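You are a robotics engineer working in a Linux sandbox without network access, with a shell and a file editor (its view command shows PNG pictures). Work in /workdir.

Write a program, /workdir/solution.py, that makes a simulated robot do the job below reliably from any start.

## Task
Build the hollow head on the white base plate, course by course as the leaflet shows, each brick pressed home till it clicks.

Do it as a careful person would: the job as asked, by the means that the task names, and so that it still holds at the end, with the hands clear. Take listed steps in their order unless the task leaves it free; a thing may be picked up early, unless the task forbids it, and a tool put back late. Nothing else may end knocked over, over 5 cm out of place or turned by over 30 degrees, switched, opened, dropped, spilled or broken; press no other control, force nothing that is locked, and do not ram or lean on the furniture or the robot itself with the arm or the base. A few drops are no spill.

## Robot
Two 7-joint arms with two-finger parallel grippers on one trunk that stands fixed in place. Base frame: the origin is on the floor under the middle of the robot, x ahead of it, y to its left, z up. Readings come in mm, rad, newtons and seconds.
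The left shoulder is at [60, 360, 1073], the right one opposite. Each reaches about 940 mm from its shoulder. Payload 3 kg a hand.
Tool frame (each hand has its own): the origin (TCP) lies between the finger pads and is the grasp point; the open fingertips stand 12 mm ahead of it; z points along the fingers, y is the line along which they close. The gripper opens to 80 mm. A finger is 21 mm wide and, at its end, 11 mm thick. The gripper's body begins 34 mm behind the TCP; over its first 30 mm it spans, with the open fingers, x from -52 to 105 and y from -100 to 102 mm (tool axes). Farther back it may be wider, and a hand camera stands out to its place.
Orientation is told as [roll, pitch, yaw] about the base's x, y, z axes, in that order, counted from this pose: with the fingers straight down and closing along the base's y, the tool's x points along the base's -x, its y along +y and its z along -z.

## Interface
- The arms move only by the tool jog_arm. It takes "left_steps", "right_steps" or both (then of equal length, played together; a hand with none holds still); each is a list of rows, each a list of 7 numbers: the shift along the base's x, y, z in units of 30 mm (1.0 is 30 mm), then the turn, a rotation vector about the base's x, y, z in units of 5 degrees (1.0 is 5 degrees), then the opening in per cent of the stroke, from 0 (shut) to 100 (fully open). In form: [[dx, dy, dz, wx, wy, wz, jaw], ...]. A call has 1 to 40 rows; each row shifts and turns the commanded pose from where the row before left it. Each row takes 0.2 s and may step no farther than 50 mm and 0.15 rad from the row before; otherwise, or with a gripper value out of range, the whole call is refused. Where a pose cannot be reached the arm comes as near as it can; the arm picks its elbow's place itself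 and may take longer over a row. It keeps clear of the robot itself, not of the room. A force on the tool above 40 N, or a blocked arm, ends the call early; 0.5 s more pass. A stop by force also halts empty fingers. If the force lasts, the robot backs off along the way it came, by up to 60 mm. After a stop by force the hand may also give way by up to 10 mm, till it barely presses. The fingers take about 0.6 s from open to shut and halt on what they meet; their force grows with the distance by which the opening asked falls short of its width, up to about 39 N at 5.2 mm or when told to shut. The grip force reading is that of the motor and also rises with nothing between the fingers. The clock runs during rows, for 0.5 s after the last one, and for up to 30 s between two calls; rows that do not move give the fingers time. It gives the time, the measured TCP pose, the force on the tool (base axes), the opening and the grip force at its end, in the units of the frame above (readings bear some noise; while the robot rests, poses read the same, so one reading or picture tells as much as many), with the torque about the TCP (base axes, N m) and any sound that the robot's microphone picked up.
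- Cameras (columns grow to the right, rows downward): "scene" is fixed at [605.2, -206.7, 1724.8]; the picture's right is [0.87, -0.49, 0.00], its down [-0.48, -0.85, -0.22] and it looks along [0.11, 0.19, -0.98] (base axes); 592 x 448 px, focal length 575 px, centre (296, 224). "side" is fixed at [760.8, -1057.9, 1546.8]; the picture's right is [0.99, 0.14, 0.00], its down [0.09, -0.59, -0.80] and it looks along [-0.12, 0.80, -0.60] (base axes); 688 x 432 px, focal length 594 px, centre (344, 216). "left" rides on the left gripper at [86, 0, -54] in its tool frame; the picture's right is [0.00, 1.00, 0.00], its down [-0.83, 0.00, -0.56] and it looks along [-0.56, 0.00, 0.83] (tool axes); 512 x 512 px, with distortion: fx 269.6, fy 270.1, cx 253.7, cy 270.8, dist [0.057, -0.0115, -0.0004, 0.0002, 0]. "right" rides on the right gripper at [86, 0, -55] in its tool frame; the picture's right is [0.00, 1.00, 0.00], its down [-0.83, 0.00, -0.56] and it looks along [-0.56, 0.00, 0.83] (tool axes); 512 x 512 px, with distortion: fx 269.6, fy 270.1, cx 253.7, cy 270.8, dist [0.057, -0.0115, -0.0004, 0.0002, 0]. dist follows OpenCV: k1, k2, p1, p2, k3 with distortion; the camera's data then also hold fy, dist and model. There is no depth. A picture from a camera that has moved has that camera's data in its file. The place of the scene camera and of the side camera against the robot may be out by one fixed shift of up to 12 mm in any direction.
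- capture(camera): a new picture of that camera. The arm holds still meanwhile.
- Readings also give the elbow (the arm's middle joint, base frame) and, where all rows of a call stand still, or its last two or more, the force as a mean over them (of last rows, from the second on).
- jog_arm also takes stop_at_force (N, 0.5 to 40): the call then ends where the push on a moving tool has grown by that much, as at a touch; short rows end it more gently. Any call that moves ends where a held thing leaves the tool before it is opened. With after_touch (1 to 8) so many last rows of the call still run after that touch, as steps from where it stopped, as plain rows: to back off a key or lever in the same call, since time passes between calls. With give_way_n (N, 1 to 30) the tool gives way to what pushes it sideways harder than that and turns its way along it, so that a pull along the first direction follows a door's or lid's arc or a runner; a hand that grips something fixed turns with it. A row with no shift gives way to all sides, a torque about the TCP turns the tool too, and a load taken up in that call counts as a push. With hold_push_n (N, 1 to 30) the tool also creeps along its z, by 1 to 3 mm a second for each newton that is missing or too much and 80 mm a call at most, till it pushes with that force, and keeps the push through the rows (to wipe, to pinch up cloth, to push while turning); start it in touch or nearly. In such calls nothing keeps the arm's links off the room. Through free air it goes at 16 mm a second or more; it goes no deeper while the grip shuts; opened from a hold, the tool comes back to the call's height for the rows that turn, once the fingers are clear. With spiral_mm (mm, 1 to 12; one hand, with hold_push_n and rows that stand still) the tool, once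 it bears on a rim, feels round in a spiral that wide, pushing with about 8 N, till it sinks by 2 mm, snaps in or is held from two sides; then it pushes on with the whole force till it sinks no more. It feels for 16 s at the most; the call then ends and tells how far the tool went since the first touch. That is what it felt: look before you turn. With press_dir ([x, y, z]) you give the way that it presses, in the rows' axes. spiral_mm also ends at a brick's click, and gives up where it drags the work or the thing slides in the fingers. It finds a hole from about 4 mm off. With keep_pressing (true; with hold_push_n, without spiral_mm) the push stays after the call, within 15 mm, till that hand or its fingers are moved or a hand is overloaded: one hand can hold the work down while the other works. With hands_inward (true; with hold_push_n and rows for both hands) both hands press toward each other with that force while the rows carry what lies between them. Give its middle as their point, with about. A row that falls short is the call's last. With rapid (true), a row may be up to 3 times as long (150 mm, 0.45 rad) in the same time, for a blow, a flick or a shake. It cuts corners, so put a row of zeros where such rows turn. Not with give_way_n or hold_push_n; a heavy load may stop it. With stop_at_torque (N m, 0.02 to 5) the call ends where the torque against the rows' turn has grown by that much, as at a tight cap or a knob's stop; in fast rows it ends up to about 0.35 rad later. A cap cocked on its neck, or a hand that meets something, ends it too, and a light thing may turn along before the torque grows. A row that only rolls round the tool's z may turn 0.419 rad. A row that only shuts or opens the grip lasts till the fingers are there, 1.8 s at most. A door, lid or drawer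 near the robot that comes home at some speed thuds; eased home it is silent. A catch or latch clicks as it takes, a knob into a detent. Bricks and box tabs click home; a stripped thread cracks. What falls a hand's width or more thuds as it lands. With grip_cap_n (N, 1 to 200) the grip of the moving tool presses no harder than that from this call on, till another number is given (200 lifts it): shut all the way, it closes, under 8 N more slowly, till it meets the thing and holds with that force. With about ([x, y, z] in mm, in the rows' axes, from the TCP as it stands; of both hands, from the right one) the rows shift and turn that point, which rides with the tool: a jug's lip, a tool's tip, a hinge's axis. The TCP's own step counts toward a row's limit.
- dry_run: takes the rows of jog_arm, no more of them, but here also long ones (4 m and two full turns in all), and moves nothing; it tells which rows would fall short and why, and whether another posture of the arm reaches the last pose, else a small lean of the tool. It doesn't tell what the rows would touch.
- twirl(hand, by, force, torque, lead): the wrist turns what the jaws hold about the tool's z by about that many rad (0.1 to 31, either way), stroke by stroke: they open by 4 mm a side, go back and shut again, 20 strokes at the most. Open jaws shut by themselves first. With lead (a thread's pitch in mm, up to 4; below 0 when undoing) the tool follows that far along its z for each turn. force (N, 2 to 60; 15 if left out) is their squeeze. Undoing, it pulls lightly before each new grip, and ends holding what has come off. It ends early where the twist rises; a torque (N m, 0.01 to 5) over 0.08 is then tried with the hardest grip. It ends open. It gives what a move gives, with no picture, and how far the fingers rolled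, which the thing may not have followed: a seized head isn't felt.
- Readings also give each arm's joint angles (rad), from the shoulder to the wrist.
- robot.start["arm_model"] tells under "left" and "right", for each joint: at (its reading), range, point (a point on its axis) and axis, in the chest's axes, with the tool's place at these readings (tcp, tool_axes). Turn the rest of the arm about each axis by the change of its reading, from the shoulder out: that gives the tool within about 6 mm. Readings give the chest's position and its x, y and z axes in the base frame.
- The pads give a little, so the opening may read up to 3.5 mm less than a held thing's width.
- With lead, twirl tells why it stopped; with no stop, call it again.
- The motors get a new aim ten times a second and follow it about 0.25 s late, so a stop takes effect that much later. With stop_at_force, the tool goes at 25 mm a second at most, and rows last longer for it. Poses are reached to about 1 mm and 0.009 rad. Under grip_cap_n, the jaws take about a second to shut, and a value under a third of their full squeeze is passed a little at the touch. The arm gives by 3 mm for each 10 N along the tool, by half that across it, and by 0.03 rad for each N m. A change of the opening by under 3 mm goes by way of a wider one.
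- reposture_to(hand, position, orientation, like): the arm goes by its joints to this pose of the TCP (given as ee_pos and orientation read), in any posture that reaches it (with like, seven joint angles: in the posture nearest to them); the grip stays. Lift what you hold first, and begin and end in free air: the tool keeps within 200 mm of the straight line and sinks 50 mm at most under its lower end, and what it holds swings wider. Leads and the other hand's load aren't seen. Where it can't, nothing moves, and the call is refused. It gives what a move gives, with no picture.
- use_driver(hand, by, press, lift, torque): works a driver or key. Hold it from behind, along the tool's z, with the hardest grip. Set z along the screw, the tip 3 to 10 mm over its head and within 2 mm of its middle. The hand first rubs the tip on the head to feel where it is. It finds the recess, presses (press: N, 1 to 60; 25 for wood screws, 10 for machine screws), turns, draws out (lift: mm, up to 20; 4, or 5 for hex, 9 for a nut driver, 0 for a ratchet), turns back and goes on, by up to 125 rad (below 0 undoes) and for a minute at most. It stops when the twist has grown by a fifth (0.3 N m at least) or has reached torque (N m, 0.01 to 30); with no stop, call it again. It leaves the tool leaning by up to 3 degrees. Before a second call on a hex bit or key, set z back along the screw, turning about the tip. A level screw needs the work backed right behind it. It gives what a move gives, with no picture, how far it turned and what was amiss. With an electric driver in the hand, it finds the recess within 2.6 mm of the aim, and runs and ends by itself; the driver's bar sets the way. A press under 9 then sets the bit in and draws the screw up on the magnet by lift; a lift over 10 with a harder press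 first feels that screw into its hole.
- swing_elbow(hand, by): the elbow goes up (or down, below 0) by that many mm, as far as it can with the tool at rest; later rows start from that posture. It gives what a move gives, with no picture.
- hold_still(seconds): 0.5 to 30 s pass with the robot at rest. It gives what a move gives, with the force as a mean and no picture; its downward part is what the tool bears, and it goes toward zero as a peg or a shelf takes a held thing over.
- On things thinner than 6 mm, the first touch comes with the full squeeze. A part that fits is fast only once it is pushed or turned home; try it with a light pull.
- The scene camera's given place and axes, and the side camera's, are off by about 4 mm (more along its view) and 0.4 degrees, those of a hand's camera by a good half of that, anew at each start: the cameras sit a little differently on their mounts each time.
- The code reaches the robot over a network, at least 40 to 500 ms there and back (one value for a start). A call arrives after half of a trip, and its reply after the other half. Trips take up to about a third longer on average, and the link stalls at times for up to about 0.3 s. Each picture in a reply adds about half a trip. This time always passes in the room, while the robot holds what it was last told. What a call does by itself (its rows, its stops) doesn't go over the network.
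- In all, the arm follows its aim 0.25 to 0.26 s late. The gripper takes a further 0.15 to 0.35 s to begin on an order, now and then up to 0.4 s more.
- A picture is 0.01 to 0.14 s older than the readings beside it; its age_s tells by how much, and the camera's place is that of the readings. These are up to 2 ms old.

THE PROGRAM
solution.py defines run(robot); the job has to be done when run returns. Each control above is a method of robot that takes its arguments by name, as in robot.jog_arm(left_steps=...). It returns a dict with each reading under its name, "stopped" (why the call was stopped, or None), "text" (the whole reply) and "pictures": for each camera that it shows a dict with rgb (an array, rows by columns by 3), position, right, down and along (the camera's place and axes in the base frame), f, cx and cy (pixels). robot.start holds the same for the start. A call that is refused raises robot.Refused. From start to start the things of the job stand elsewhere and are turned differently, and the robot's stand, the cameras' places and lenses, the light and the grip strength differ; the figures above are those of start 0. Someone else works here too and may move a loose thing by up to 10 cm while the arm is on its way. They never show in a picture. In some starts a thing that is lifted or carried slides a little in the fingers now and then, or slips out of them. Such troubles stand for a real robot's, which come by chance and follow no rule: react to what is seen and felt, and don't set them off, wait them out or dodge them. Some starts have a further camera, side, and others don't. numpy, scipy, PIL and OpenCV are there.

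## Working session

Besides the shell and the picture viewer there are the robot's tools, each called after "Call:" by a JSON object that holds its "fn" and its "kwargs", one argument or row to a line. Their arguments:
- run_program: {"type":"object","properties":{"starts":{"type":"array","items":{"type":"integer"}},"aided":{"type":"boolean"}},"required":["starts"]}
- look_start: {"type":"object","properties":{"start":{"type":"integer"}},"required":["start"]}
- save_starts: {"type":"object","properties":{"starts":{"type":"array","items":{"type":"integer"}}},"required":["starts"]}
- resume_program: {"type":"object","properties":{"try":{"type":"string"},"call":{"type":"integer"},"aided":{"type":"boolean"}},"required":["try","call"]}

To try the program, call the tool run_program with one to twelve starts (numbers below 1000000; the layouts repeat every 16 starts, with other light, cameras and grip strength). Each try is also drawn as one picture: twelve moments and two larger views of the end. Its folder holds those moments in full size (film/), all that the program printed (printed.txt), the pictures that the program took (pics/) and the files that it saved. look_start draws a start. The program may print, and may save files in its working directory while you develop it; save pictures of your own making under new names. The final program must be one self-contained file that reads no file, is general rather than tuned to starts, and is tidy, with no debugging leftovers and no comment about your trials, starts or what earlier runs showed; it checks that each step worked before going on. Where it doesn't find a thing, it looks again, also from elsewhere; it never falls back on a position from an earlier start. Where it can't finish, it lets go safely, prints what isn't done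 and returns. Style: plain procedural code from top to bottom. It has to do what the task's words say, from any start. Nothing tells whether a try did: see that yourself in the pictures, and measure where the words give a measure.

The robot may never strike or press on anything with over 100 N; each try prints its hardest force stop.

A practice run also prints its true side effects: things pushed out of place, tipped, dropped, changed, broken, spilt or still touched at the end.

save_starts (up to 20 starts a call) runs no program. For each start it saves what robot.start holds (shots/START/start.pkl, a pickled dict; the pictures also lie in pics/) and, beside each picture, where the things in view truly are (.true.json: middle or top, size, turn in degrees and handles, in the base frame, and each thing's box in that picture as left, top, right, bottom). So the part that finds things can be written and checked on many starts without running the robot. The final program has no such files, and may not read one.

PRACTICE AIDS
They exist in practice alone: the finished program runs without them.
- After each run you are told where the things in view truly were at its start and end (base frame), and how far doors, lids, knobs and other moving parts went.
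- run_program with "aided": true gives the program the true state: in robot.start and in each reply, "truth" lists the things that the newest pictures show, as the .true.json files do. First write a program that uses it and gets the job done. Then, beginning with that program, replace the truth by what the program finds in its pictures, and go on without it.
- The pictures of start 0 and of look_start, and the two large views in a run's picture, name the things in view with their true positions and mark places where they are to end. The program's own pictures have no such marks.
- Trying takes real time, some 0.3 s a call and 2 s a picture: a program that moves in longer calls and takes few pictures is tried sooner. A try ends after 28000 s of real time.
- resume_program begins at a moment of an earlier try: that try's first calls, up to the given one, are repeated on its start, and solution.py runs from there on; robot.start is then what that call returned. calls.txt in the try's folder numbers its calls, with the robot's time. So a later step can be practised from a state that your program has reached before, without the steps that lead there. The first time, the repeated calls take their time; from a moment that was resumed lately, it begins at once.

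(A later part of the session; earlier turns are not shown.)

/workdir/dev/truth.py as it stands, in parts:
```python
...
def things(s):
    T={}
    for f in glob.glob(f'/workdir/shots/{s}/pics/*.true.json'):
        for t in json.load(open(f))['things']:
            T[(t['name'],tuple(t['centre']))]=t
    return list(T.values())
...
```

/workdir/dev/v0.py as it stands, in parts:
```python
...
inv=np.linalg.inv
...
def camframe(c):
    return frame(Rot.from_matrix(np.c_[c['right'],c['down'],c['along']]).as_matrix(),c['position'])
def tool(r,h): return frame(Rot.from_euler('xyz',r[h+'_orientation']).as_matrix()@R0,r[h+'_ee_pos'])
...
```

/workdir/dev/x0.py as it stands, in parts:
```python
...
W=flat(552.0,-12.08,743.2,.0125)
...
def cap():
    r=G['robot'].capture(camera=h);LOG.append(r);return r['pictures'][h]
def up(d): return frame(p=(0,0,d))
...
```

View /workdir/view/a.png

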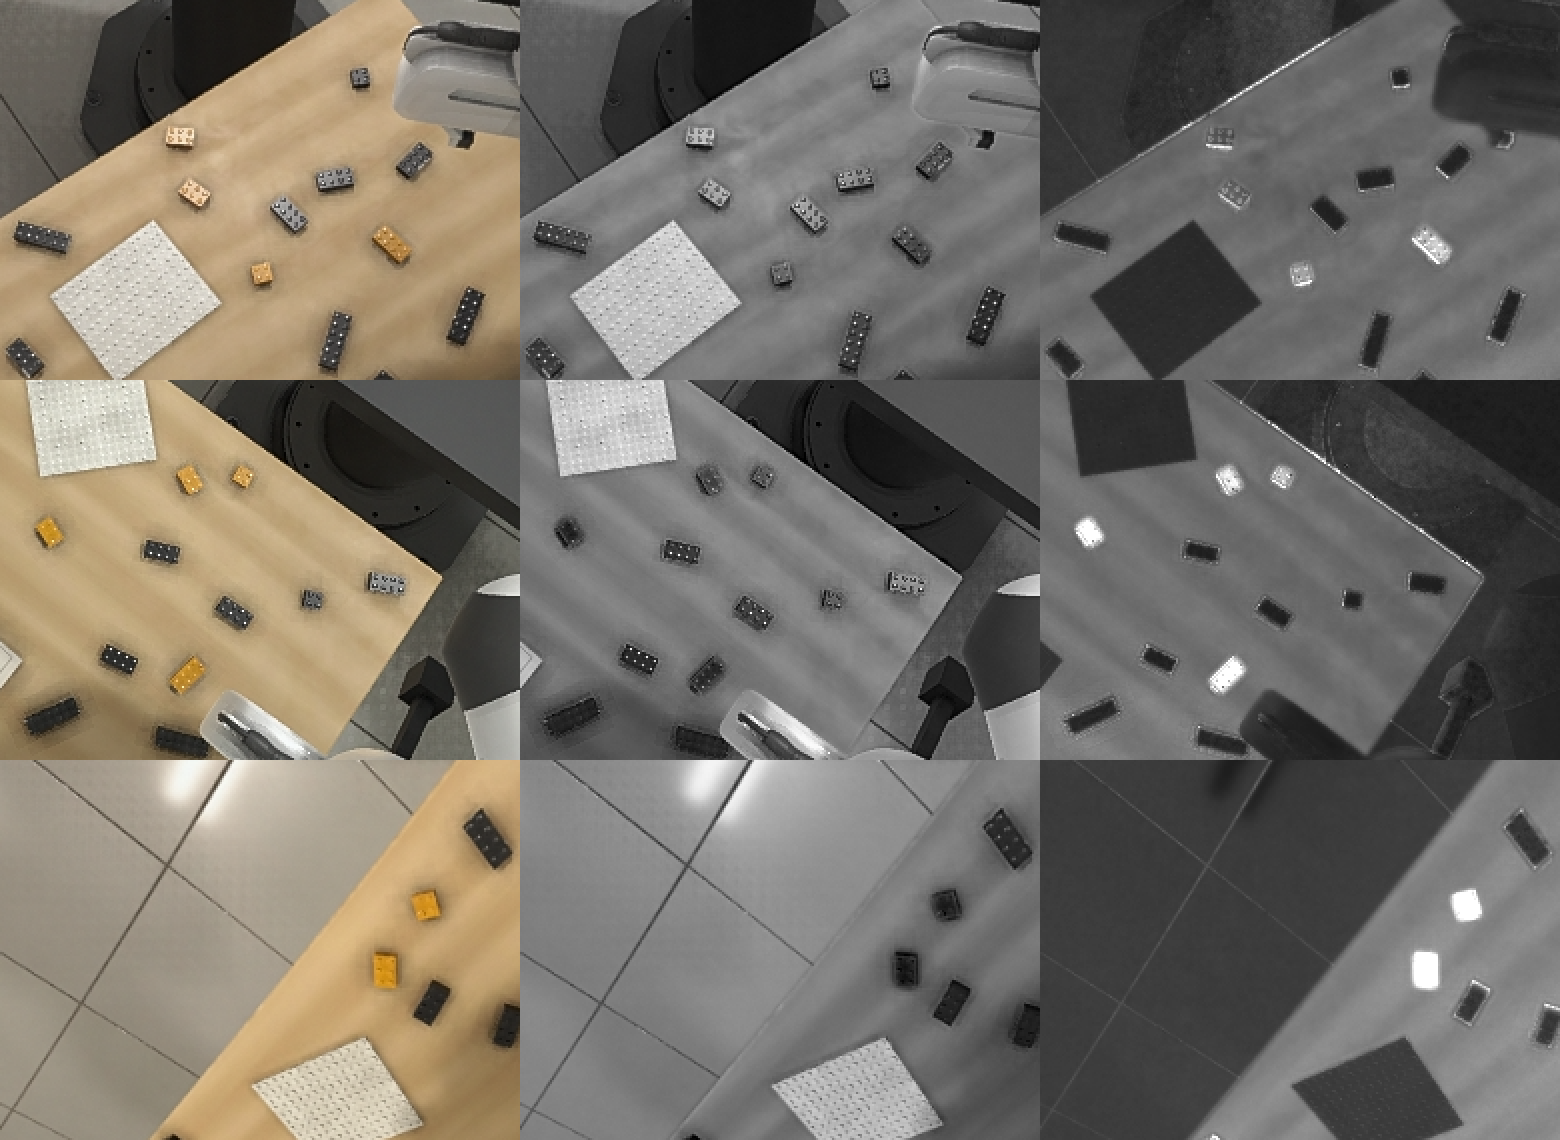

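```bash
cd /workdir/dev; cat > p1_head.py <<'EOF'
"""Builds the hollow brick head of the leaflet on the white base plate.

The arm nearer to the plate builds. It calibrates its camera on the plate, picks each brick,
measures brick and plate in one picture, sets the brick on its studs and presses till it clicks.
Bricks that it cannot take as they lie are first brought to a free spot by either arm.

Lengths are in mm and angles in rad. Poses are 4 x 4 matrices, in the base frame unless told
otherwise. A brick's origin is the middle of its underside, the plate's the middle of its top face.
"""
import itertools
from types import SimpleNamespace

import cv2
import numpy as np
from numpy.linalg import inv, norm
from scipy.ndimage import binary_fill_holes, gaussian_filter1d
from scipy.optimize import least_squares
from scipy.spatial.transform import Rotation

PITCH, COURSE, STUD, STUD_RADIUS = 8.0, 9.6, 1.7, 2.4
PLATE_HALF, PLATE_THICK = np.array([55.9, 47.9]), 3.2
LEAFLET_WIDE, LEAFLET_HIGH, LEAFLET_LEAN = 420.0, 297.0, np.radians(60)
FINGERTIP = 12.0
HANDS = ("left", "right")
FINGERS_DOWN = np.diag([-1.0, 1.0, -1.0, 1.0])

# The leaflet's steps: step, colour, length in studs, course, middle in studs from the plate's
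# middle (x to the right, y to the back), direction in degrees, and how far from its middle in that
# direction the brick is gripped, so that the fingers miss the bricks beside it.
PLAN = [
    (2, "yellow", 4, 0, 0, -3, 0, 0), (2, "black", 4, 0, 0, 3, 0, 0),
    (3, "black", 4, 0, -3, 0, 90, 0), (3, "black", 4, 0, 3, 0, 90, 0),
    (4, "black", 6, 1, -1, -3, 0, 6), (4, "black", 6, 1, 1, 3, 0, -6),
    (5, "black", 6, 1, -3, 1, 90, -8), (5, "black", 6, 1, 3, -1, 90, 8),
    (6, "black", 4, 2, 0, 3, 0, 0), (6, "black", 4, 2, -3, 0, 90, 0), (6, "black", 4, 2, 3, 0, 90, 0),
    (7, "yellow", 2, 2, -2, -3, 90, -3), (7, "yellow", 2, 2, 2, -3, 90, -3), (7, "black", 2, 2, 0, -3, 0, 0),
    (8, "black", 4, 3, 0, -3, 0, 0), (8, "black", 4, 3, 0, 3, 0, 0),
    (9, "yellow", 3, 3, -3.5, 0, 0, -1), (9, "yellow", 3, 3, 3.5, 0, 0, 1),
]


class Trouble(Exception):
    """A step went wrong in a way that the program cannot mend."""


# ---------------------------------------------------------------- geometry

def pose(position=(0, 0, 0), turn=(0, 0, 0)):
    matrix = np.eye(4)
    matrix[:3, :3] = Rotation.from_rotvec(turn).as_matrix()
    matrix[:3, 3] = position
    return matrix


def level(x, y, z, yaw=0.0):
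    return pose((x, y, z), (0, 0, yaw))


def raised(matrix, by):
    return pose((0, 0, by)) @ matrix


def twist(six):
    return pose(six[:3], six[3:6])


def untwist(matrix):
    return np.r_[matrix[:3, 3], Rotation.from_matrix(matrix[:3, :3]).as_rotvec()]


def yaw_of(matrix):
    return np.arctan2(-matrix[0, 1], matrix[1, 1])


def wrapped(angle, period=2 * np.pi):
    return (angle + period / 2) % period - period / 2


def put(matrix, points):
    return np.asarray(points, float) @ matrix[:3, :3].T + matrix[:3, 3]


def box(low, high):
    return np.array(list(itertools.product(*zip(low, high))), float)


def grid(*axes):
    return np.stack(np.meshgrid(*axes, indexing="ij"), -1).reshape(-1, len(axes)).astype(float)


def brick_half(length):
    return np.array([length * PITCH / 2 - 0.15, PITCH - 0.15])


def brick_solids(length):
    """The body of a brick and its studs, each as the corners of a convex solid."""
    half = brick_half(length)
    angles = np.arange(12) * np.pi / 6
    ring = STUD_RADIUS * np.c_[np.cos(angles), np.sin(angles), 0 * angles]
    stud = np.vstack([ring, ring + (0, 0, STUD)])
    places = grid((np.arange(length) - (length - 1) / 2) * PITCH, (-PITCH / 2, PITCH / 2), [COURSE])
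    return [box((*-half, 0), (*half, COURSE))] + [stud + place for place in places]


def finger_solids(opening):
    solids = []
    for side in (-1, 1):
        solids.append(box((-9, side * opening / 2, -6), (9, side * (opening / 2 + 13), FINGERTIP - 1)))
        solids.append(box((-11, side * (opening / 2 + 3), -40), (11, side * (opening / 2 + 28), -4)))
    return solids


EOF
cat > p2_vision.py <<'EOF'
# ---------------------------------------------------------------- pictures

def make_view(picture):
    """A picture with its camera's pose, its lens and the maps that the searches share."""
    camera = pose(picture["position"])
    camera[:3, :3] = Rotation.from_matrix(np.c_[picture["right"], picture["down"], picture["along"]]).as_matrix()
    lens = np.r_[picture["f"], picture.get("fy", picture["f"]), picture["cx"], picture["cy"],
                 picture.get("dist", np.zeros(5))]
    rgb = np.asarray(picture["rgb"], np.float32)
    soft = np.log(cv2.GaussianBlur(rgb, (0, 0), 0.6) + 8)
    warmth = soft[..., 0] - soft[..., 2]
    counts, edges = np.histogram(warmth[soft[..., 0] > 4.2], bins=65, range=(0, 1.3))
    wood = edges[np.argmax(gaussian_filter1d(counts * (edges[:-1] - 0.2).clip(0), 4))]
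    return SimpleNamespace(rgb=rgb, camera=camera, lens=lens, warmth=warmth, light=soft[..., 0], wood=wood, hand=[])


def lens_map(lens, points):
    """Pixels of points given in the camera's axes."""
    fx, fy, cx, cy, k1, k2, p1, p2, k3 = lens
    depth = np.maximum(points[..., 2], 1.0)
    x, y = (points[..., 0] / depth).clip(-1.6, 1.6), (points[..., 1] / depth).clip(-1.6, 1.6)
    r2 = x * x + y * y
    gain = 1 + r2 * (k1 + r2 * (k2 + r2 * k3))
    return np.stack([cx + fx * (x * gain + 2 * p1 * x * y + p2 * (r2 + 2 * x * x)),
                     cy + fy * (y * gain + p1 * (r2 + 2 * y * y) + 2 * p2 * x * y)], -1)


def project(view, points):
    return lens_map(view.lens, put(inv(view.camera), points))


def on_level(view, pixels, z):
    """Where the rays through pixels meet the level plane at height z."""
    fx, fy, cx, cy = view.lens[:4]
    matrix = np.array([[fx, 0, cx], [0, fy, cy], [0, 0, 1]])
    flat = cv2.undistortPoints(np.asarray(pixels, float).reshape(-1, 1, 2), matrix, view.lens[4:])[:, 0]
    rays = np.c_[flat, np.ones(len(flat))] @ view.camera[:3, :3].T
    return view.camera[:3, 3] + rays * ((z - view.camera[2, 3]) / np.minimum(rays[:, 2:], -1e-3))


def sample(image, pixels, outside=0.0):
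    pixels = np.asarray(pixels, np.float32)
    values = cv2.remap(image, pixels.reshape(-1, pixels.shape[-2], 2), None, cv2.INTER_LINEAR,
                       borderMode=cv2.BORDER_CONSTANT, borderValue=outside)
    return values.reshape(pixels.shape[:-1] + image.shape[2:])


def covered(view, solids=()):
    """The pixels that these solids, or the camera's own hand, hide."""
    mask = np.zeros(view.warmth.shape, np.uint8)
    for corners in list(solids) + view.hand:
        outline = cv2.convexHull((project(view, corners) * 16).round().astype(np.int32))
        cv2.fillConvexPoly(mask, outline, 1, shift=4)
    return mask


def whiteness(view):
    """About 1 on white things, 0 on wood and on dark things."""
    wood = abs(view.warmth - view.wood) < 0.15
    bright = view.light > np.median(view.light[wood]) - 0.7 if wood.any() else True
    return (((view.wood - view.warmth - 0.1) / 0.2).clip(0, 1) * bright).astype(np.float32)


def search_plate(view, heights, solids=()):
    """Rough pose of the plate, as a white rectangle on a ground that is not white, or None."""
    white, seen = whiteness(view), 1 - covered(view, solids).astype(np.float32)
    cell = 3.0
    xs, ys, near = np.arange(100, 1000, cell), np.arange(-800, 800, cell), np.arange(-32, 33) * cell
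    stamps = []
    for yaw in np.radians(np.arange(0, 180, 4)):
        local = put(level(0, 0, 0, -yaw), grid(near, near, [0]))[:, :2]
        beyond = (abs(local) - PLATE_HALF).max(1).reshape(len(near), -1)
        inner, outer = (beyond < -1) & (beyond > -12), (beyond > 1) & (beyond < 12)
        stamps.append((yaw, (inner / inner.sum() - outer / outer.sum()).astype(np.float32)))
    best, found = 0.55, None
    for z in heights:
        pixels = project(view, grid(xs, ys, [z])).reshape(len(xs), len(ys), 2)
        weight = sample(seen, pixels)
        top = (sample(white, pixels) - 0.5) * weight
        for yaw, stamp in stamps:
            _, score, _, (j, i) = cv2.minMaxLoc(cv2.matchTemplate(top, stamp, cv2.TM_CCORR))
            if score > best:
                best, found = score, level(xs[i + 32], ys[j + 32], z, yaw)
    return found


def search_leaflet(views, plate):
    """Pose of the middle of the leaflet's foot (x along it, y into the leaflet), or None."""
    slope = np.array([0, np.cos(LEAFLET_LEAN), np.sin(LEAFLET_LEAN)])
    across, up = np.linspace(-0.47, 0.47, 12) * LEAFLET_WIDE, np.linspace(0.08, 0.9, 6) * LEAFLET_HIGH

    def rim(margin):
        points = [(a, -margin) for a in across] + [(s * (LEAFLET_WIDE / 2 + margin), b) for s in (-1, 1) for b in up]
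        return np.array([(a, 0, 2) + b * slope for a, b in points])

    def stands(trials, points):
        cos, sin = np.cos(trials[:, :1]), np.sin(trials[:, :1])
        x, y = points[:, 0] + trials[:, 1:2], points[:, 1] + trials[:, 2:3]
        return np.stack([cos * x - sin * y, sin * x + cos * y, points[:, 2] + 0 * x], -1) + plate[:3, 3]

    maps = [(view, cv2.morphologyEx(whiteness(view), cv2.MORPH_CLOSE, np.ones((5, 5))),
             (abs(view.warmth - view.wood) < 0.25).astype(np.float32)) for view in views]
    trials = grid(np.radians(np.arange(0, 360, 5)), np.arange(-400, 401, 30), np.arange(40, 460, 15))
    for margin, step in ((16, 1.0), (10, 0.4), (6, 0.2), (5, 0.1)):
        score = np.zeros(len(trials))
        for view, white, wood in maps:
            for part in np.array_split(np.arange(len(trials)), len(trials) // 20000 + 1):
                score[part] += (sample(white, project(view, stands(trials[part], rim(-margin))))
                                * sample(wood, project(view, stands(trials[part], rim(margin))))).mean(1)
        best = trials[np.argsort(-score)[:6]]
        nearby = np.linspace(-1, 1, 7) * step
        trials = (best[:, None] + grid(nearby * 0.07, nearby * 30, nearby * 15)).reshape(-1, 3)
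    if score.max() < 0.4:
        return None
    return level(*stands(best[:1], np.zeros((1, 3)))[0, 0], best[0, 0])


def fit_outline(view, outline, start, points):
    """Slides and turns a convex thing on its level till it fills an outline; gives pose and misfit in mm."""
    angles = np.arange(32) * np.pi / 16
    ways = np.c_[np.cos(angles), np.sin(angles)]
    reach = (outline @ ways.T).max(0) + 0.3

    def misfit(v):
        model = project(view, put(level(v[0], v[1], 0) @ start @ level(0, 0, 0, v[2]), points))
        return np.r_[(model @ ways.T).max(0) + v[3] - reach, 4 * v[3]]

    fit = least_squares(misfit, np.zeros(4), x_scale=(1, 1, 0.1, 1), max_nfev=12)
    scale = norm(start[:3, 3] - view.camera[:3, 3]) / view.lens[0]
    return level(*fit.x[:2], 0) @ start @ level(0, 0, 0, fit.x[2]), np.sqrt(np.mean(fit.fun ** 2)) * scale


def search_bricks(view, table, solids=()):
    """The bricks that lie on bare wood in a picture."""
    hidden = covered(view, solids) > 0
    wood = ((abs(view.warmth - view.wood) < 0.2) & (view.light > 3.9) & ~hidden).astype(np.float32)
    weight = cv2.GaussianBlur(wood, (0, 0), 12) + 1e-4
    warmer = view.warmth - (cv2.GaussianBlur(view.warmth * wood, (0, 0), 12) + 1e-4 * view.wood) / weight
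    lighter = view.light - (cv2.GaussianBlur(view.light * wood, (0, 0), 12) + 1e-4 * 5) / weight
    masks = {"black": (warmer < -0.25) | ((lighter < -0.85) & (warmer < 0.35)),
             "yellow": (warmer > 0.4) & (lighter > -0.85)}
    blocked = cv2.dilate(np.pad(hidden[1:-1, 1:-1], 1, constant_values=True).astype(np.uint8), np.ones((3, 3))) > 0
    bricks = []
    for colour, mask in masks.items():
        mask = binary_fill_holes(cv2.morphologyEx((mask & ~hidden).astype(np.uint8), cv2.MORPH_CLOSE, np.ones((3, 3))))
        mask = cv2.morphologyEx(mask.astype(np.uint8), cv2.MORPH_OPEN, np.ones((3, 3)))
        count, labels, stats, middles = cv2.connectedComponentsWithStats(mask)
        for label in range(1, count):
            if not 25 < stats[label, cv2.CC_STAT_AREA] < 30000:
                continue
            blob = (labels == label).astype(np.uint8)
            outline = cv2.convexHull(cv2.findNonZero(blob))[:, 0].astype(float)
            spots = on_level(view, outline, table + COURSE / 2)
            (x, y), sides, turn = cv2.minAreaRect(spots[:, :2].astype(np.float32))
            ring = cv2.dilate(blob, np.ones((11, 11))) > cv2.dilate(blob, np.ones((5, 5)))
            if (min(sides) < 10 or max(sides) > 80 or blocked[blob > 0].any()
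                    or np.mean(abs(warmer[ring]) < 0.3) < 0.55
                    or blob.sum() < 0.75 * cv2.contourArea(outline.astype(np.float32))):
                continue
            fits = []
            for length in sorted({row[2] for row in PLAN if row[1] == colour}):
                points = np.vstack(brick_solids(length))
                for yaw in np.radians(turn) + np.arange(4) * np.pi / 4:
                    place, misfit = fit_outline(view, outline, level(x, y, table, yaw), points)
                    fits.append(SimpleNamespace(colour=colour, length=length, pose=place, misfit=misfit))
            brick = min(fits, key=lambda fit: fit.misfit)
            brick.grain = norm(brick.pose[:3, 3] - view.camera[:3, 3]) / view.lens[0]
            if brick.misfit < 2.5:
                bricks.append(brick)
    return bricks


EOF
cat > t5.py <<'EOF'
import pickle,sys,time,json
exec(open('p1_head.py').read());exec(open('p2_vision.py').read())
from truth import things
np.set_printoptions(linewidth=200,suppress=True,precision=1)
vis=[]
for s in map(int,sys.argv[1:]):
    d=pickle.load(open(f'../shots/{s}/start.pkl','rb'));T=things(s)
    pl=[t for t in T if 'plate' in t['name']][0];W=level(*pl['centre'][:2],743.2,np.radians(pl['yaw']))
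    V={c:make_view(p) for c,p in d['pictures'].items()}
    for h in HANDS:
        H=pose(d[h+'_ee_pos'])@FINGERS_DOWN;V[h].hand=[put(H,f) for f in finger_solids(80)]
    t=time.time();P=search_plate(V['scene'],np.arange(600,901,25));t1=time.time()
    Lf=search_leaflet([V['scene']],W);t2=time.time()
    print(s,'wood',[round(v.wood,2) for v in V.values()],'plate',None if P is None else (P[:3,3]-W[:3,3],round(np.degrees(wrapped(yaw_of(P)-yaw_of(W),np.pi)))),'leaf',None if Lf is None else (Lf[:3,3],round(np.degrees(yaw_of(Lf)))),round(t1-t,1),round(t2-t1,1))
    if Lf is not None:
        print('    plate',put(inv(Lf),W[:3,3])[:2],'near',[put(inv(Lf),t['centre'])[:2].round().tolist() for t in T if put(inv(Lf),t['centre'])[1]>-100 and abs(put(inv(Lf),t['centre'])[0])<330])
    for c in ('scene','left','right'):
        t=time.time();B=search_bricks(V[c],740);out=[];good=0;err=[]
        for b in B:
            m=min(T,key=lambda t:norm(t['centre'][:2]-b.pose[:2,3]));e=norm(m['centre'][:2]-b.pose[:2,3])
            if e<20 and b.colour in m['name'] and m['size'][0]==8*b.length: good+=1;err.append((e,abs(np.degrees(wrapped(yaw_of(b.pose)-np.radians(m['yaw']),np.pi/(2 if b.length==2 else 1)))),b.misfit))
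            else: out.append((b.colour[0],b.length,m['name'] if e<20 else '',round(b.misfit,1)))
        print('   ',c,good,np.max(err,0) if err else '',[tuple(map(str,o)) for o in out],round(time.time()-t,1))
        if c=='scene':
            im=d['pictures'][c]['rgb'].copy()
            for b in B: cv2.polylines(im,[cv2.convexHull(project(V[c],put(b.pose,brick_solids(b.length)[0])).round().astype('i'))],True,(255,0,0))
            if Lf is not None:
                q=[(a*210,b*148.5,b*257+2) for a,b in[(-1,0),(1,0),(1,1),(-1,1)]];cv2.polylines(im,[project(V[c],put(Lf,q)).round().astype('i')],True,(0,0,255))
            cv2.imwrite(f'../view/det{s}.png',im[...,::-1])
EOF
(python3 t5.py 0 1 2 3 4 5 6 7 > /tmp/o1 2>&1 & python3 t5.py 8 9 10 11 12 13 14 15 > /tmp/o2 2>&1; wait); cat /tmp/o1 /tmp/o2 | sed "s/np.float32//g;s/np.float64//g;s/array//g;s/'//g"
```

```text
0 wood [(0.34), (0.38), (0.5), (0.38)] plate (([6. , 5. , 6.8]), -1) leaf (([912.9,  59.1, 743.2]), -57) 3.6 0.7
    plate [ -18. -318.] near []
    scene 14 [ 9.5 10.4  2.1] [(b, 4, , 2.1), (y, 3, yellow two-by-four brick, 1.2), (y, 2, , 1.4), (y, 2, , 1.1)] 4.5
    left 11 [4.3 4.  2.4] [(b, 4, , 1.8), (y, 3, , 0.9), (y, 3, , 1.4), (y, 2, , 2.3)] 4.0
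    right 9 [ 4.3 10.1  2. ] [(b, 4, , 1.9), (b, 4, , 2.2), (y, 3, , 0.8), (y, 3, , 0.6), (y, 2, , 2.2)] 4.5
1 wood [(0.44), (0.46), (0.46), (0.54)] plate (([-2. ,  0. ,  6.8]), -2) leaf (([ 920.1, -136.9,  743.2]), -89) 3.2 0.5
    plate [-122. -294.] near []
    scene 15 [ 6.  23.9  2.2] [(b, 2, , 2.5), (y, 3, , 1.7), (y, 2, , 1.4)] 4.4
    left 8 [ 4.  38.9  2.1] [(b, 4, , 2.2), (b, 4, black two-by-six brick, 1.9), (b, 2, black two-by-four brick, 1.6), (b, 4, black two-by-six brick, 1.6), (y, 3, , 0.9), (y, 3, , 0.9)] 3.6
    right 8 [ 3. 11.  2.] [(y, 2, , 1.8), (y, 2, , 1.9)] 2.6
2 wood [(0.4), (0.42), (0.42), (0.38)] plate (([-3. ,  4. , 31.8]), 0) leaf (([941.5, 251.8, 743.2]), -35) 2.6 0.5
    plate [-138. -267.] near [[-281.0, -74.0]]
    scene 14 [11.9 44.6  2.5] [(y, 3, , 1.3), (y, 2, , 1.4)] 4.5
    left 9 [4.4 8.1 1.9] [(b, 4, , 1.7), (b, 4, black two-by-six brick, 2.1), (b, 2, black two-by-four brick, 1.8), (y, 3, , 1.1), (y, 3, , 1.0)] 4.6
    right 2 [3.2 2.2 2.3] [(b, 4, , 1.9), (b, 4, , 2.0), (b, 4, , 2.4), (b, 4, black two-by-six brick, 1.7), (b, 2, black two-by-four brick, 1.8), (b, 4, , 2.0), (b, 2, black two-by-four brick, 2.4), (b, 2, black two-by-four brick, 2.1)] 5.1
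3 wood [(0.44), (0.46), (0.46), (0.38)] plate (([-6. , -3. ,  6.8]), 0) leaf (([697.4, 195.5, 743.2]), -47) 2.8 0.6
    plate [  48. -257.] near [[287.0, -85.0], [-60.0, -48.0], [-211.0, -100.0]]
    scene 14 [ 8.3 11.5  2.1] [(b, 4, , 2.0), (y, 3, , 1.0), (y, 2, , 1.2)] 4.4
    left 5 [1.6 2.4 1.6] [] 2.3
    right 7 [9.  2.1 2. ] [] 2.0
4 wood [(0.56), (0.5), (0.42), (0.5)] plate (([2. , 6. , 6.8]), 2) leaf (([801.6, 228.7, 743.2]), -44) 3.0 0.6
    plate [-120. -292.] near [[-299.0, -71.0]]
    scene 15 [12.1 40.2  2.4] [(b, 4, , 1.4), (b, 4, , 1.5), (y, 3, , 0.8), (y, 3, , 1.1), (y, 2, , 2.4)] 7.2
    left 11 [ 2.9 30.1  2.4] [(b, 2, black two-by-four brick, 2.3), (y, 3, , 0.8), (y, 3, , 0.9), (y, 2, , 2.3), (y, 3, , 1.3)] 4.4
    right 7 [4.2 7.8 1.9] [] 2.4
5 wood [(0.4), (0.38), (0.34), (0.34)] plate (([ 5. , -5. ,  6.8]), 0) leaf (([670.3, 171.4, 743.2]), -54) 4.0 0.6
    plate [  88. -246.] near [[312.0, -48.0], [231.0, -51.0]]
    scene 14 [ 6.6 33.4  2.2] [(b, 4, , 1.7), (y, 3, , 1.2), (y, 3, , 1.2)] 6.0
    left 8 [6.6 2.  1.8] [(y, 3, , 0.8), (y, 3, , 0.6), (y, 2, , 1.5), (y, 2, , 1.7), (y, 2, , 2.2), (y, 2, , 1.6), (y, 2, , 1.8)] 5.8
    right 8 [4.2 4.9 2.1] [(y, 2, , 2.2), (y, 2, , 2.3)] 3.9
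6 wood [(0.46), (0.4), (0.36), (0.4)] plate (([ 7. , -8. ,  6.8]), -1) leaf (([735.6,  64.1, 743.2]), -47) 4.4 0.7
    plate [ -70. -186.] near []
    scene 14 [11.1 27.5  2.2] [(b, 4, , 2.4), (y, 2, , 1.5), (y, 2, , 1.4)] 6.6
    left 7 [5.1 5.1 2.2] [(b, 4, , 1.7), (y, 3, , 0.8), (y, 3, , 0.7), (y, 2, , 2.2), (y, 2, , 2.2)] 5.3
    right 10 [3.6 7.  1.9] [] 3.9
7 wood [(0.42), (0.44), (0.44), (0.46)] plate (([-5. ,  7. ,  6.8]), 1) leaf (([679.2, 197. , 743.2]), -49) 4.4 0.6
    plate [  66. -225.] near [[131.0, -99.0], [-169.0, -72.0], [-70.0, -56.0]]
    scene 12 [8.  7.6 2.3] [(b, 2, , 1.6), (b, 4, , 1.3), (b, 2, black two-by-four brick, 2.1), (y, 3, yellow two-by-four brick, 2.0)] 4.9
    left 8 [4.1 6.2 1.9] [(b, 4, , 1.7), (b, 4, black two-by-six brick, 2.0), (y, 3, , 1.0), (y, 2, , 1.8), (y, 2, , 1.9)] 5.4
    right 6 [2.2 5.2 1.6] [] 1.9
8 wood [(0.36), (0.36), (0.4), (0.44)] plate (([ 7. , -3. ,  6.8]), -2) leaf (([808. , -16.5, 743.2]), -31) 3.8 0.7
    plate [-108. -120.] near [[-290.0, 20.0], [-240.0, -33.0], [-293.0, -61.0], [29.0, -95.0]]
    scene 15 [ 7.8 12.7  1.9] [(b, 4, , 1.8), (y, 2, , 1.4), (y, 2, , 1.6)] 4.5
    left 12 [ 2.6 18.8  1.6] [(b, 4, , 1.4), (b, 2, black two-by-four brick, 2.5), (b, 2, black two-by-four brick, 2.2), (y, 3, , 0.9), (y, 3, , 1.3), (y, 2, , 0.8)] 4.7
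    right 5 [2.7 1.5 2. ] [(b, 2, black two-by-four brick, 2.1), (b, 2, black two-by-four brick, 2.4), (y, 3, , 0.7), (y, 2, , 1.6), (y, 2, , 1.8)] 2.9
9 wood [(0.34), (0.38), (0.36), (0.4)] plate (([ 5. , -3. ,  6.8]), -1) leaf (([820.3, 282.7, 743.2]), -62) 3.9 0.5
    plate [  60. -216.] near [[122.0, -95.0], [47.0, -93.0]]
    scene 15 [9.2 4.6 2.2] [(b, 4, , 1.7), (y, 3, , 1.2), (y, 3, , 0.8)] 5.1
    left 15 [ 4.6 13.5  2.1] [(b, 2, , 1.7), (b, 2, , 1.5), (y, 3, , 0.7), (y, 3, , 0.7), (y, 2, , 1.7), (y, 2, , 1.8), (y, 4, , 1.0)] 8.9
    right 7 [ 4.  10.1  2.1] [(b, 2, black two-by-four brick, 1.9), (b, 2, black two-by-four brick, 1.7), (b, 4, , 2.2), (y, 3, , 1.4), (y, 2, , 1.4), (y, 2, , 2.1)] 3.7
10 wood [(0.54), (0.58), (0.52), (0.56)] plate (([-2. , -4. ,  6.8]), 2) leaf (([804.9,  59.6, 743.2]), -36) 2.8 0.6
    plate [ -90. -242.] near [[-234.0, -95.0], [-311.0, -68.0], [15.0, -78.0]]
    scene 15 [ 2.7 13.8  2.4] [(b, 4, , 2.2), (y, 2, , 2.5), (y, 3, , 0.9), (y, 3, , 0.8)] 5.7
    left 13 [ 5.7 22.2  2.3] [(b, 4, , 1.6), (b, 2, black two-by-four brick, 2.4), (y, 3, , 0.6), (y, 3, , 0.8), (y, 3, , 1.0)] 6.8
    right 7 [3.5 6.2 1.8] [] 2.1
11 wood [(0.42), (0.46), (0.56), (0.52)] plate (([-19. ,  -3. ,  31.8]), -1) leaf (([639. , 269. , 743.2]), -50) 3.4 0.5
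    plate [ 160. -184.] near []
    scene 15 [13.9  8.   1.7] [(b, 4, , 2.0), (y, 2, , 2.3), (y, 2, , 2.4), (y, 2, , 2.3), (y, 3, , 0.7), (y, 3, , 1.2)] 6.7
    left 10 [ 6.4 20.   2. ] [(b, 2, black two-by-four brick, 2.3), (b, 6, , 2.3), (y, 3, , 0.9), (y, 3, , 0.8), (y, 2, , 1.7), (y, 2, , 1.8), (y, 2, , 2.0), (y, 2, , 2.2), (y, 2, , 2.1), (y, 2, , 2.4), (y, 2, , 0.7)] 7.3
    right 6 [4.4 2.2 2.1] [(b, 2, black two-by-four brick, 2.1)] 2.2
12 wood [(0.46), (0.44), (0.48), (0.4)] plate (([ 8. , -7. ,  6.8]), -2) leaf (([806.1, 176. , 743.2]), -57) 3.3 0.6
    plate [  -4. -244.] near [[-259.0, -88.0], [-325.0, -44.0], [82.0, -95.0]]
    scene 9 [13.2  3.   2.3] [(b, 4, black two-by-six brick, 2.4), (b, 2, black two-by-four brick, 2.3), (y, 3, , 1.1), (y, 3, , 1.4), (y, 3, yellow two-by-four brick, 1.6)] 4.2
    left 11 [ 6.6 17.3  2.4] [(y, 3, , 0.8), (y, 3, , 1.0)] 4.4
    right 7 [4.9 9.3 2.3] [(y, 3, , 1.4), (y, 2, , 2.4), (y, 2, , 2.4)] 4.2
13 wood [(0.44), (0.42), (0.46), (0.6)] plate (([  7. , -17. ,   6.8]), 1) leaf (([ 546.4, -469.7,  743.2]), -93) 3.8 0.6
    plate [-134. -218.] near [[-280.0, 14.0], [-73.0, -80.0], [62.0, -80.0], [-295.0, -62.0]]
    scene 10 [19.8 31.4  2. ] [(b, 4, , 1.8), (b, 2, , 1.5), (y, 2, , 1.2), (y, 3, , 1.3), (y, 4, , 1.3)] 5.1
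    left 6 [1.9 1.6 1.8] [] 2.4
    right 7 [5.  2.2 1.8] [(y, 3, , 1.2), (y, 2, , 1.8), (y, 2, , 2.0), (y, 2, , 1.8), (y, 2, , 2.4)] 4.7
14 wood [(0.52), (0.48), (0.52), (0.52)] plate (([-11. ,   9. ,   6.8]), 2) leaf (([707.1, 114.8, 743.2]), -40) 4.7 0.7
    plate [ -14. -211.] near [[-259.0, -81.0], [-243.0, -30.0], [-114.0, -46.0], [36.0, -83.0]]
    scene 15 [15.4  5.5  2.2] [(b, 4, , 1.9), (y, 2, , 2.3), (y, 3, , 1.2), (y, 3, , 1.0)] 8.5
    left 9 [ 3.5 17.4  2.3] [(b, 2, black two-by-four brick, 1.9), (y, 3, , 1.2), (y, 3, , 1.0), (y, 2, , 1.8), (y, 2, , 2.0), (y, 4, , 2.1)] 5.3
    right 7 [3.6 5.  1.7] [(y, 2, , 2.1), (y, 2, , 2.3)] 2.8
15 wood [(0.52), (0.42), (0.48), (0.48)] plate (([ -8. , -13. ,   6.8]), 0) leaf (([820.7, 271.1, 743.2]), -50) 3.5 0.6
    plate [ -16. -313.] near []
    scene 15 [15.2 12.1  1.8] [(b, 2, , 1.9), (b, 4, , 1.6), (y, 2, , 1.3), (y, 3, , 0.9)] 7.2
    left 13 [ 3.7 10.   2.4] [(b, 4, , 2.0), (y, 3, , 0.9), (y, 3, , 1.0), (y, 2, , 1.9), (y, 2, , 2.2), (y, 3, , 1.6)] 6.4
    right 6 [4.1 1.5 1.8] [] 1.5
```

```bash
cd /workdir; ls -la . dev runs view | head -100; cat dev/p1_head.py
```

```text
.:
total 44
drwxr-xr-x  8 agent agent 4096 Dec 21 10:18 .
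drwxr-xr-x 22 root  root  4096 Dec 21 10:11 ..
drwxr-xr-x  2 agent agent 4096 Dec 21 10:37 dev
drwxr-xr-x  2 agent agent 4096 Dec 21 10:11 pics
drwxr-xr-x  7 agent agent 4096 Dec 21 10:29 runs
drwxr-xr-x 18 agent agent 4096 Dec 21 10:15 shots
-rw-r--r--  1 agent agent 8282 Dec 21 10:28 solution.py
drwxr-xr-x  3 agent agent 4096 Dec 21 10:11 start0
drwxr-xr-x  2 agent agent 4096 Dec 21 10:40 view

dev:
total 72
drwxr-xr-x 2 agent agent 4096 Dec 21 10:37 .
drwxr-xr-x 8 agent agent 4096 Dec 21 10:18 ..
-rw-r--r-- 1 agent agent 4007 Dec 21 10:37 p1_head.py
-rw-r--r-- 1 agent agent 9255 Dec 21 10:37 p2_vision.py
-rw-r--r-- 1 agent agent  882 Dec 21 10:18 rect_leaf.py
-rw-r--r-- 1 agent agent 1081 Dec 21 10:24 t0.py
-rw-r--r-- 1 agent agent  776 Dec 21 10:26 t1.py
-rw-r--r-- 1 agent agent 1150 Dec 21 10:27 t2.py
-rw-r--r-- 1 agent agent 1050 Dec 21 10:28 t3.py
-rw-r--r-- 1 agent agent 1305 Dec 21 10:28 t4.py
-rw-r--r-- 1 agent agent 2289 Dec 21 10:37 t5.py
-rw-r--r-- 1 agent agent 1216 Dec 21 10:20 truth.py
-rw-r--r-- 1 agent agent 3207 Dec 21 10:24 v0.py
-rw-r--r-- 1 agent agent 2073 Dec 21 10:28 v1.py
-rw-r--r-- 1 agent agent 2304 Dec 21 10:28 x0.py
-rw-r--r-- 1 agent agent  715 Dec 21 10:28 x1.py

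runs:
total 28
drwxr-xr-x 7 agent agent 4096 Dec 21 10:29 .
drwxr-xr-x 8 agent agent 4096 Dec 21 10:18 ..
drwxr-xr-x 3 agent agent 4096 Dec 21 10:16 002_start8
drwxr-xr-x 4 agent agent 4096 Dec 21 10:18 003_start6
drwxr-xr-x 4 agent agent 4096 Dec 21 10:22 004_start6
drwxr-xr-x 4 agent agent 4096 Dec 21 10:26 005_start6
drwxr-xr-x 4 agent agent 4096 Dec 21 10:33 006_start6

view:
total 37596
drwxr-xr-x 2 agent agent    4096 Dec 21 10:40 .
drwxr-xr-x 8 agent agent    4096 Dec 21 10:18 ..
-rw-r--r-- 1 agent agent 1768548 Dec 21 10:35 a.png
-rw-r--r-- 1 agent agent 3268489 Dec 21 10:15 all_scene0.png
-rw-r--r-- 1 agent agent 3294254 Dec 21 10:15 all_scene1.png
-rw-r--r-- 1 agent agent 3107455 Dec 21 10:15 all_side0.png
-rw-r--r-- 1 agent agent 3123954 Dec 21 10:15 all_side1.png
-rw-r--r-- 1 agent agent 1762614 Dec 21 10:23 b.png
-rw-r--r-- 1 agent agent  405805 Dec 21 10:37 det0.png
-rw-r--r-- 1 agent agent  427375 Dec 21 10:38 det1.png
-rw-r--r-- 1 agent agent  398654 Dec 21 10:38 det10.png
-rw-r--r-- 1 agent agent  400012 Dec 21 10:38 det11.png
-rw-r--r-- 1 agent agent  398409 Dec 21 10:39 det12.png
-rw-r--r-- 1 agent agent  420548 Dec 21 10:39 det13.png
-rw-r--r-- 1 agent agent  373940 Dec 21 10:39 det14.png
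-rw-r--r-- 1 agent agent  430918 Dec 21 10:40 det15.png
-rw-r--r-- 1 agent agent  388984 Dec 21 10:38 det2.png
-rw-r--r-- 1 agent agent  382992 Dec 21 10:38 det3.png
-rw-r--r-- 1 agent agent  436603 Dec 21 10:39 det4.png
-rw-r--r-- 1 agent agent  372316 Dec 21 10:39 det5.png
-rw-r--r-- 1 agent agent  435579 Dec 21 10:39 det6.png
-rw-r--r-- 1 agent agent  395659 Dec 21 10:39 det7.png
-rw-r--r-- 1 agent agent  426769 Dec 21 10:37 det8.png
-rw-r--r-- 1 agent agent  431702 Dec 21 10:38 det9.png
-rw-r--r-- 1 agent agent 1015878 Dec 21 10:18 leaf_1.png
-rw-r--r-- 1 agent agent 1013214 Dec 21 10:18 leaf_10.png
-rw-r--r-- 1 agent agent  964071 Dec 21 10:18 leaf_11.png
-rw-r--r-- 1 agent agent  910821 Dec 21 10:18 leaf_12.png
-rw-r--r-- 1 agent agent  999886 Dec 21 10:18 leaf_2.png
-rw-r--r-- 1 agent agent  964287 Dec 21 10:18 leaf_3.png
-rw-r--r-- 1 agent agent  812950 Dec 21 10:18 leaf_4.png
-rw-r--r-- 1 agent agent  945102 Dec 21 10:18 leaf_5.png
-rw-r--r-- 1 agent agent  965299 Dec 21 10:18 leaf_6.png
-rw-r--r-- 1 agent agent 1011479 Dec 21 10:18 leaf_7.png
-rw-r--r-- 1 agent agent  837772 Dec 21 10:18 leaf_8.png
-rw-r--r-- 1 agent agent  916612 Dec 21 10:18 leaf_9.png
-rw-r--r-- 1 agent agent 1391741 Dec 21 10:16 s4_scene.png
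-rw-r--r-- 1 agent agent 1385732 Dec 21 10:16 s6_scene.png
-rw-r--r-- 1 agent agent 1427643 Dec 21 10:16 s6_side.png
"""Builds the hollow brick head of the leaflet on the white base plate.

The arm nearer to the plate builds. It calibrates its camera on the plate, picks each brick,
measures brick and plate in one picture, sets the brick on its studs and presses till it clicks.
Bricks that it cannot take as they lie are first brought to a free spot by either arm.

Lengths are in mm and angles in rad. Poses are 4 x 4 matrices, in the base frame unless told
otherwise. A brick's origin is the middle of its underside, the plate's the middle of its top face.
"""
import itertools
from types import SimpleNamespace

import cv2
import numpy as np
from numpy.linalg import inv, norm
from scipy.ndimage import binary_fill_holes, gaussian_filter1d
from scipy.optimize import least_squares
from scipy.spatial.transform import Rotation

PITCH, COURSE, STUD, STUD_RADIUS = 8.0, 9.6, 1.7, 2.4
PLATE_HALF, PLATE_THICK = np.array([55.9, 47.9]), 3.2
LEAFLET_WIDE, LEAFLET_HIGH, LEAFLET_LEAN = 420.0, 297.0, np.radians(60)
FINGERTIP = 12.0
HANDS = ("left", "right")
FINGERS_DOWN = np.diag([-1.0, 1.0, -1.0, 1.0])

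# The leaflet's steps: step, colour, length in studs, course, middle in studs from the plate's
# middle (x to the right, y to the back), direction in degrees, and how far from its middle in that
# direction the brick is gripped, so that the fingers miss the bricks beside it.
PLAN = [
    (2, "yellow", 4, 0, 0, -3, 0, 0), (2, "black", 4, 0, 0, 3, 0, 0),
    (3, "black", 4, 0, -3, 0, 90, 0), (3, "black", 4, 0, 3, 0, 90, 0),
    (4, "black", 6, 1, -1, -3, 0, 6), (4, "black", 6, 1, 1, 3, 0, -6),
    (5, "black", 6, 1, -3, 1, 90, -8), (5, "black", 6, 1, 3, -1, 90, 8),
    (6, "black", 4, 2, 0, 3, 0, 0), (6, "black", 4, 2, -3, 0, 90, 0), (6, "black", 4, 2, 3, 0, 90, 0),
    (7, "yellow", 2, 2, -2, -3, 90, -3), (7, "yellow", 2, 2, 2, -3, 90, -3), (7, "black", 2, 2, 0, -3, 0, 0),
    (8, "black", 4, 3, 0, -3, 0, 0), (8, "black", 4, 3, 0, 3, 0, 0),
    (9, "yellow", 3, 3, -3.5, 0, 0, -1), (9, "yellow", 3, 3, 3.5, 0, 0, 1),
]


class Trouble(Exception):
    """A step went wrong in a way that the program cannot mend."""


# ---------------------------------------------------------------- geometry

def pose(position=(0, 0, 0), turn=(0, 0, 0)):
    matrix = np.eye(4)
    matrix[:3, :3] = Rotation.from_rotvec(turn).as_matrix()
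    matrix[:3, 3] = position
    return matrix


def level(x, y, z, yaw=0.0):
    return pose((x, y, z), (0, 0, yaw))


def raised(matrix, by):
    return pose((0, 0, by)) @ matrix


def twist(six):
    return pose(six[:3], six[3:6])


def untwist(matrix):
    return np.r_[matrix[:3, 3], Rotation.from_matrix(matrix[:3, :3]).as_rotvec()]


def yaw_of(matrix):
    return np.arctan2(-matrix[0, 1], matrix[1, 1])


def wrapped(angle, period=2 * np.pi):
    return (angle + period / 2) % period - period / 2


def put(matrix, points):
    return np.asarray(points, float) @ matrix[:3, :3].T + matrix[:3, 3]


def box(low, high):
    return np.array(list(itertools.product(*zip(low, high))), float)


def grid(*axes):
    return np.stack(np.meshgrid(*axes, indexing="ij"), -1).reshape(-1, len(axes)).astype(float)


def brick_half(length):
    return np.array([length * PITCH / 2 - 0.15, PITCH - 0.15])


def brick_solids(length):
    """The body of a brick and its studs, each as the corners of a convex solid."""
    half = brick_half(length)
    angles = np.arange(12) * np.pi / 6
    ring = STUD_RADIUS * np.c_[np.cos(angles), np.sin(angles), 0 * angles]
    stud = np.vstack([ring, ring + (0, 0, STUD)])
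    places = grid((np.arange(length) - (length - 1) / 2) * PITCH, (-PITCH / 2, PITCH / 2), [COURSE])
    return [box((*-half, 0), (*half, COURSE))] + [stud + place for place in places]


def finger_solids(opening):
    solids = []
    for side in (-1, 1):
        solids.append(box((-9, side * opening / 2, -6), (9, side * (opening / 2 + 13), FINGERTIP - 1)))
        solids.append(box((-11, side * (opening / 2 + 3), -40), (11, side * (opening / 2 + 28), -4)))
    return solids
```

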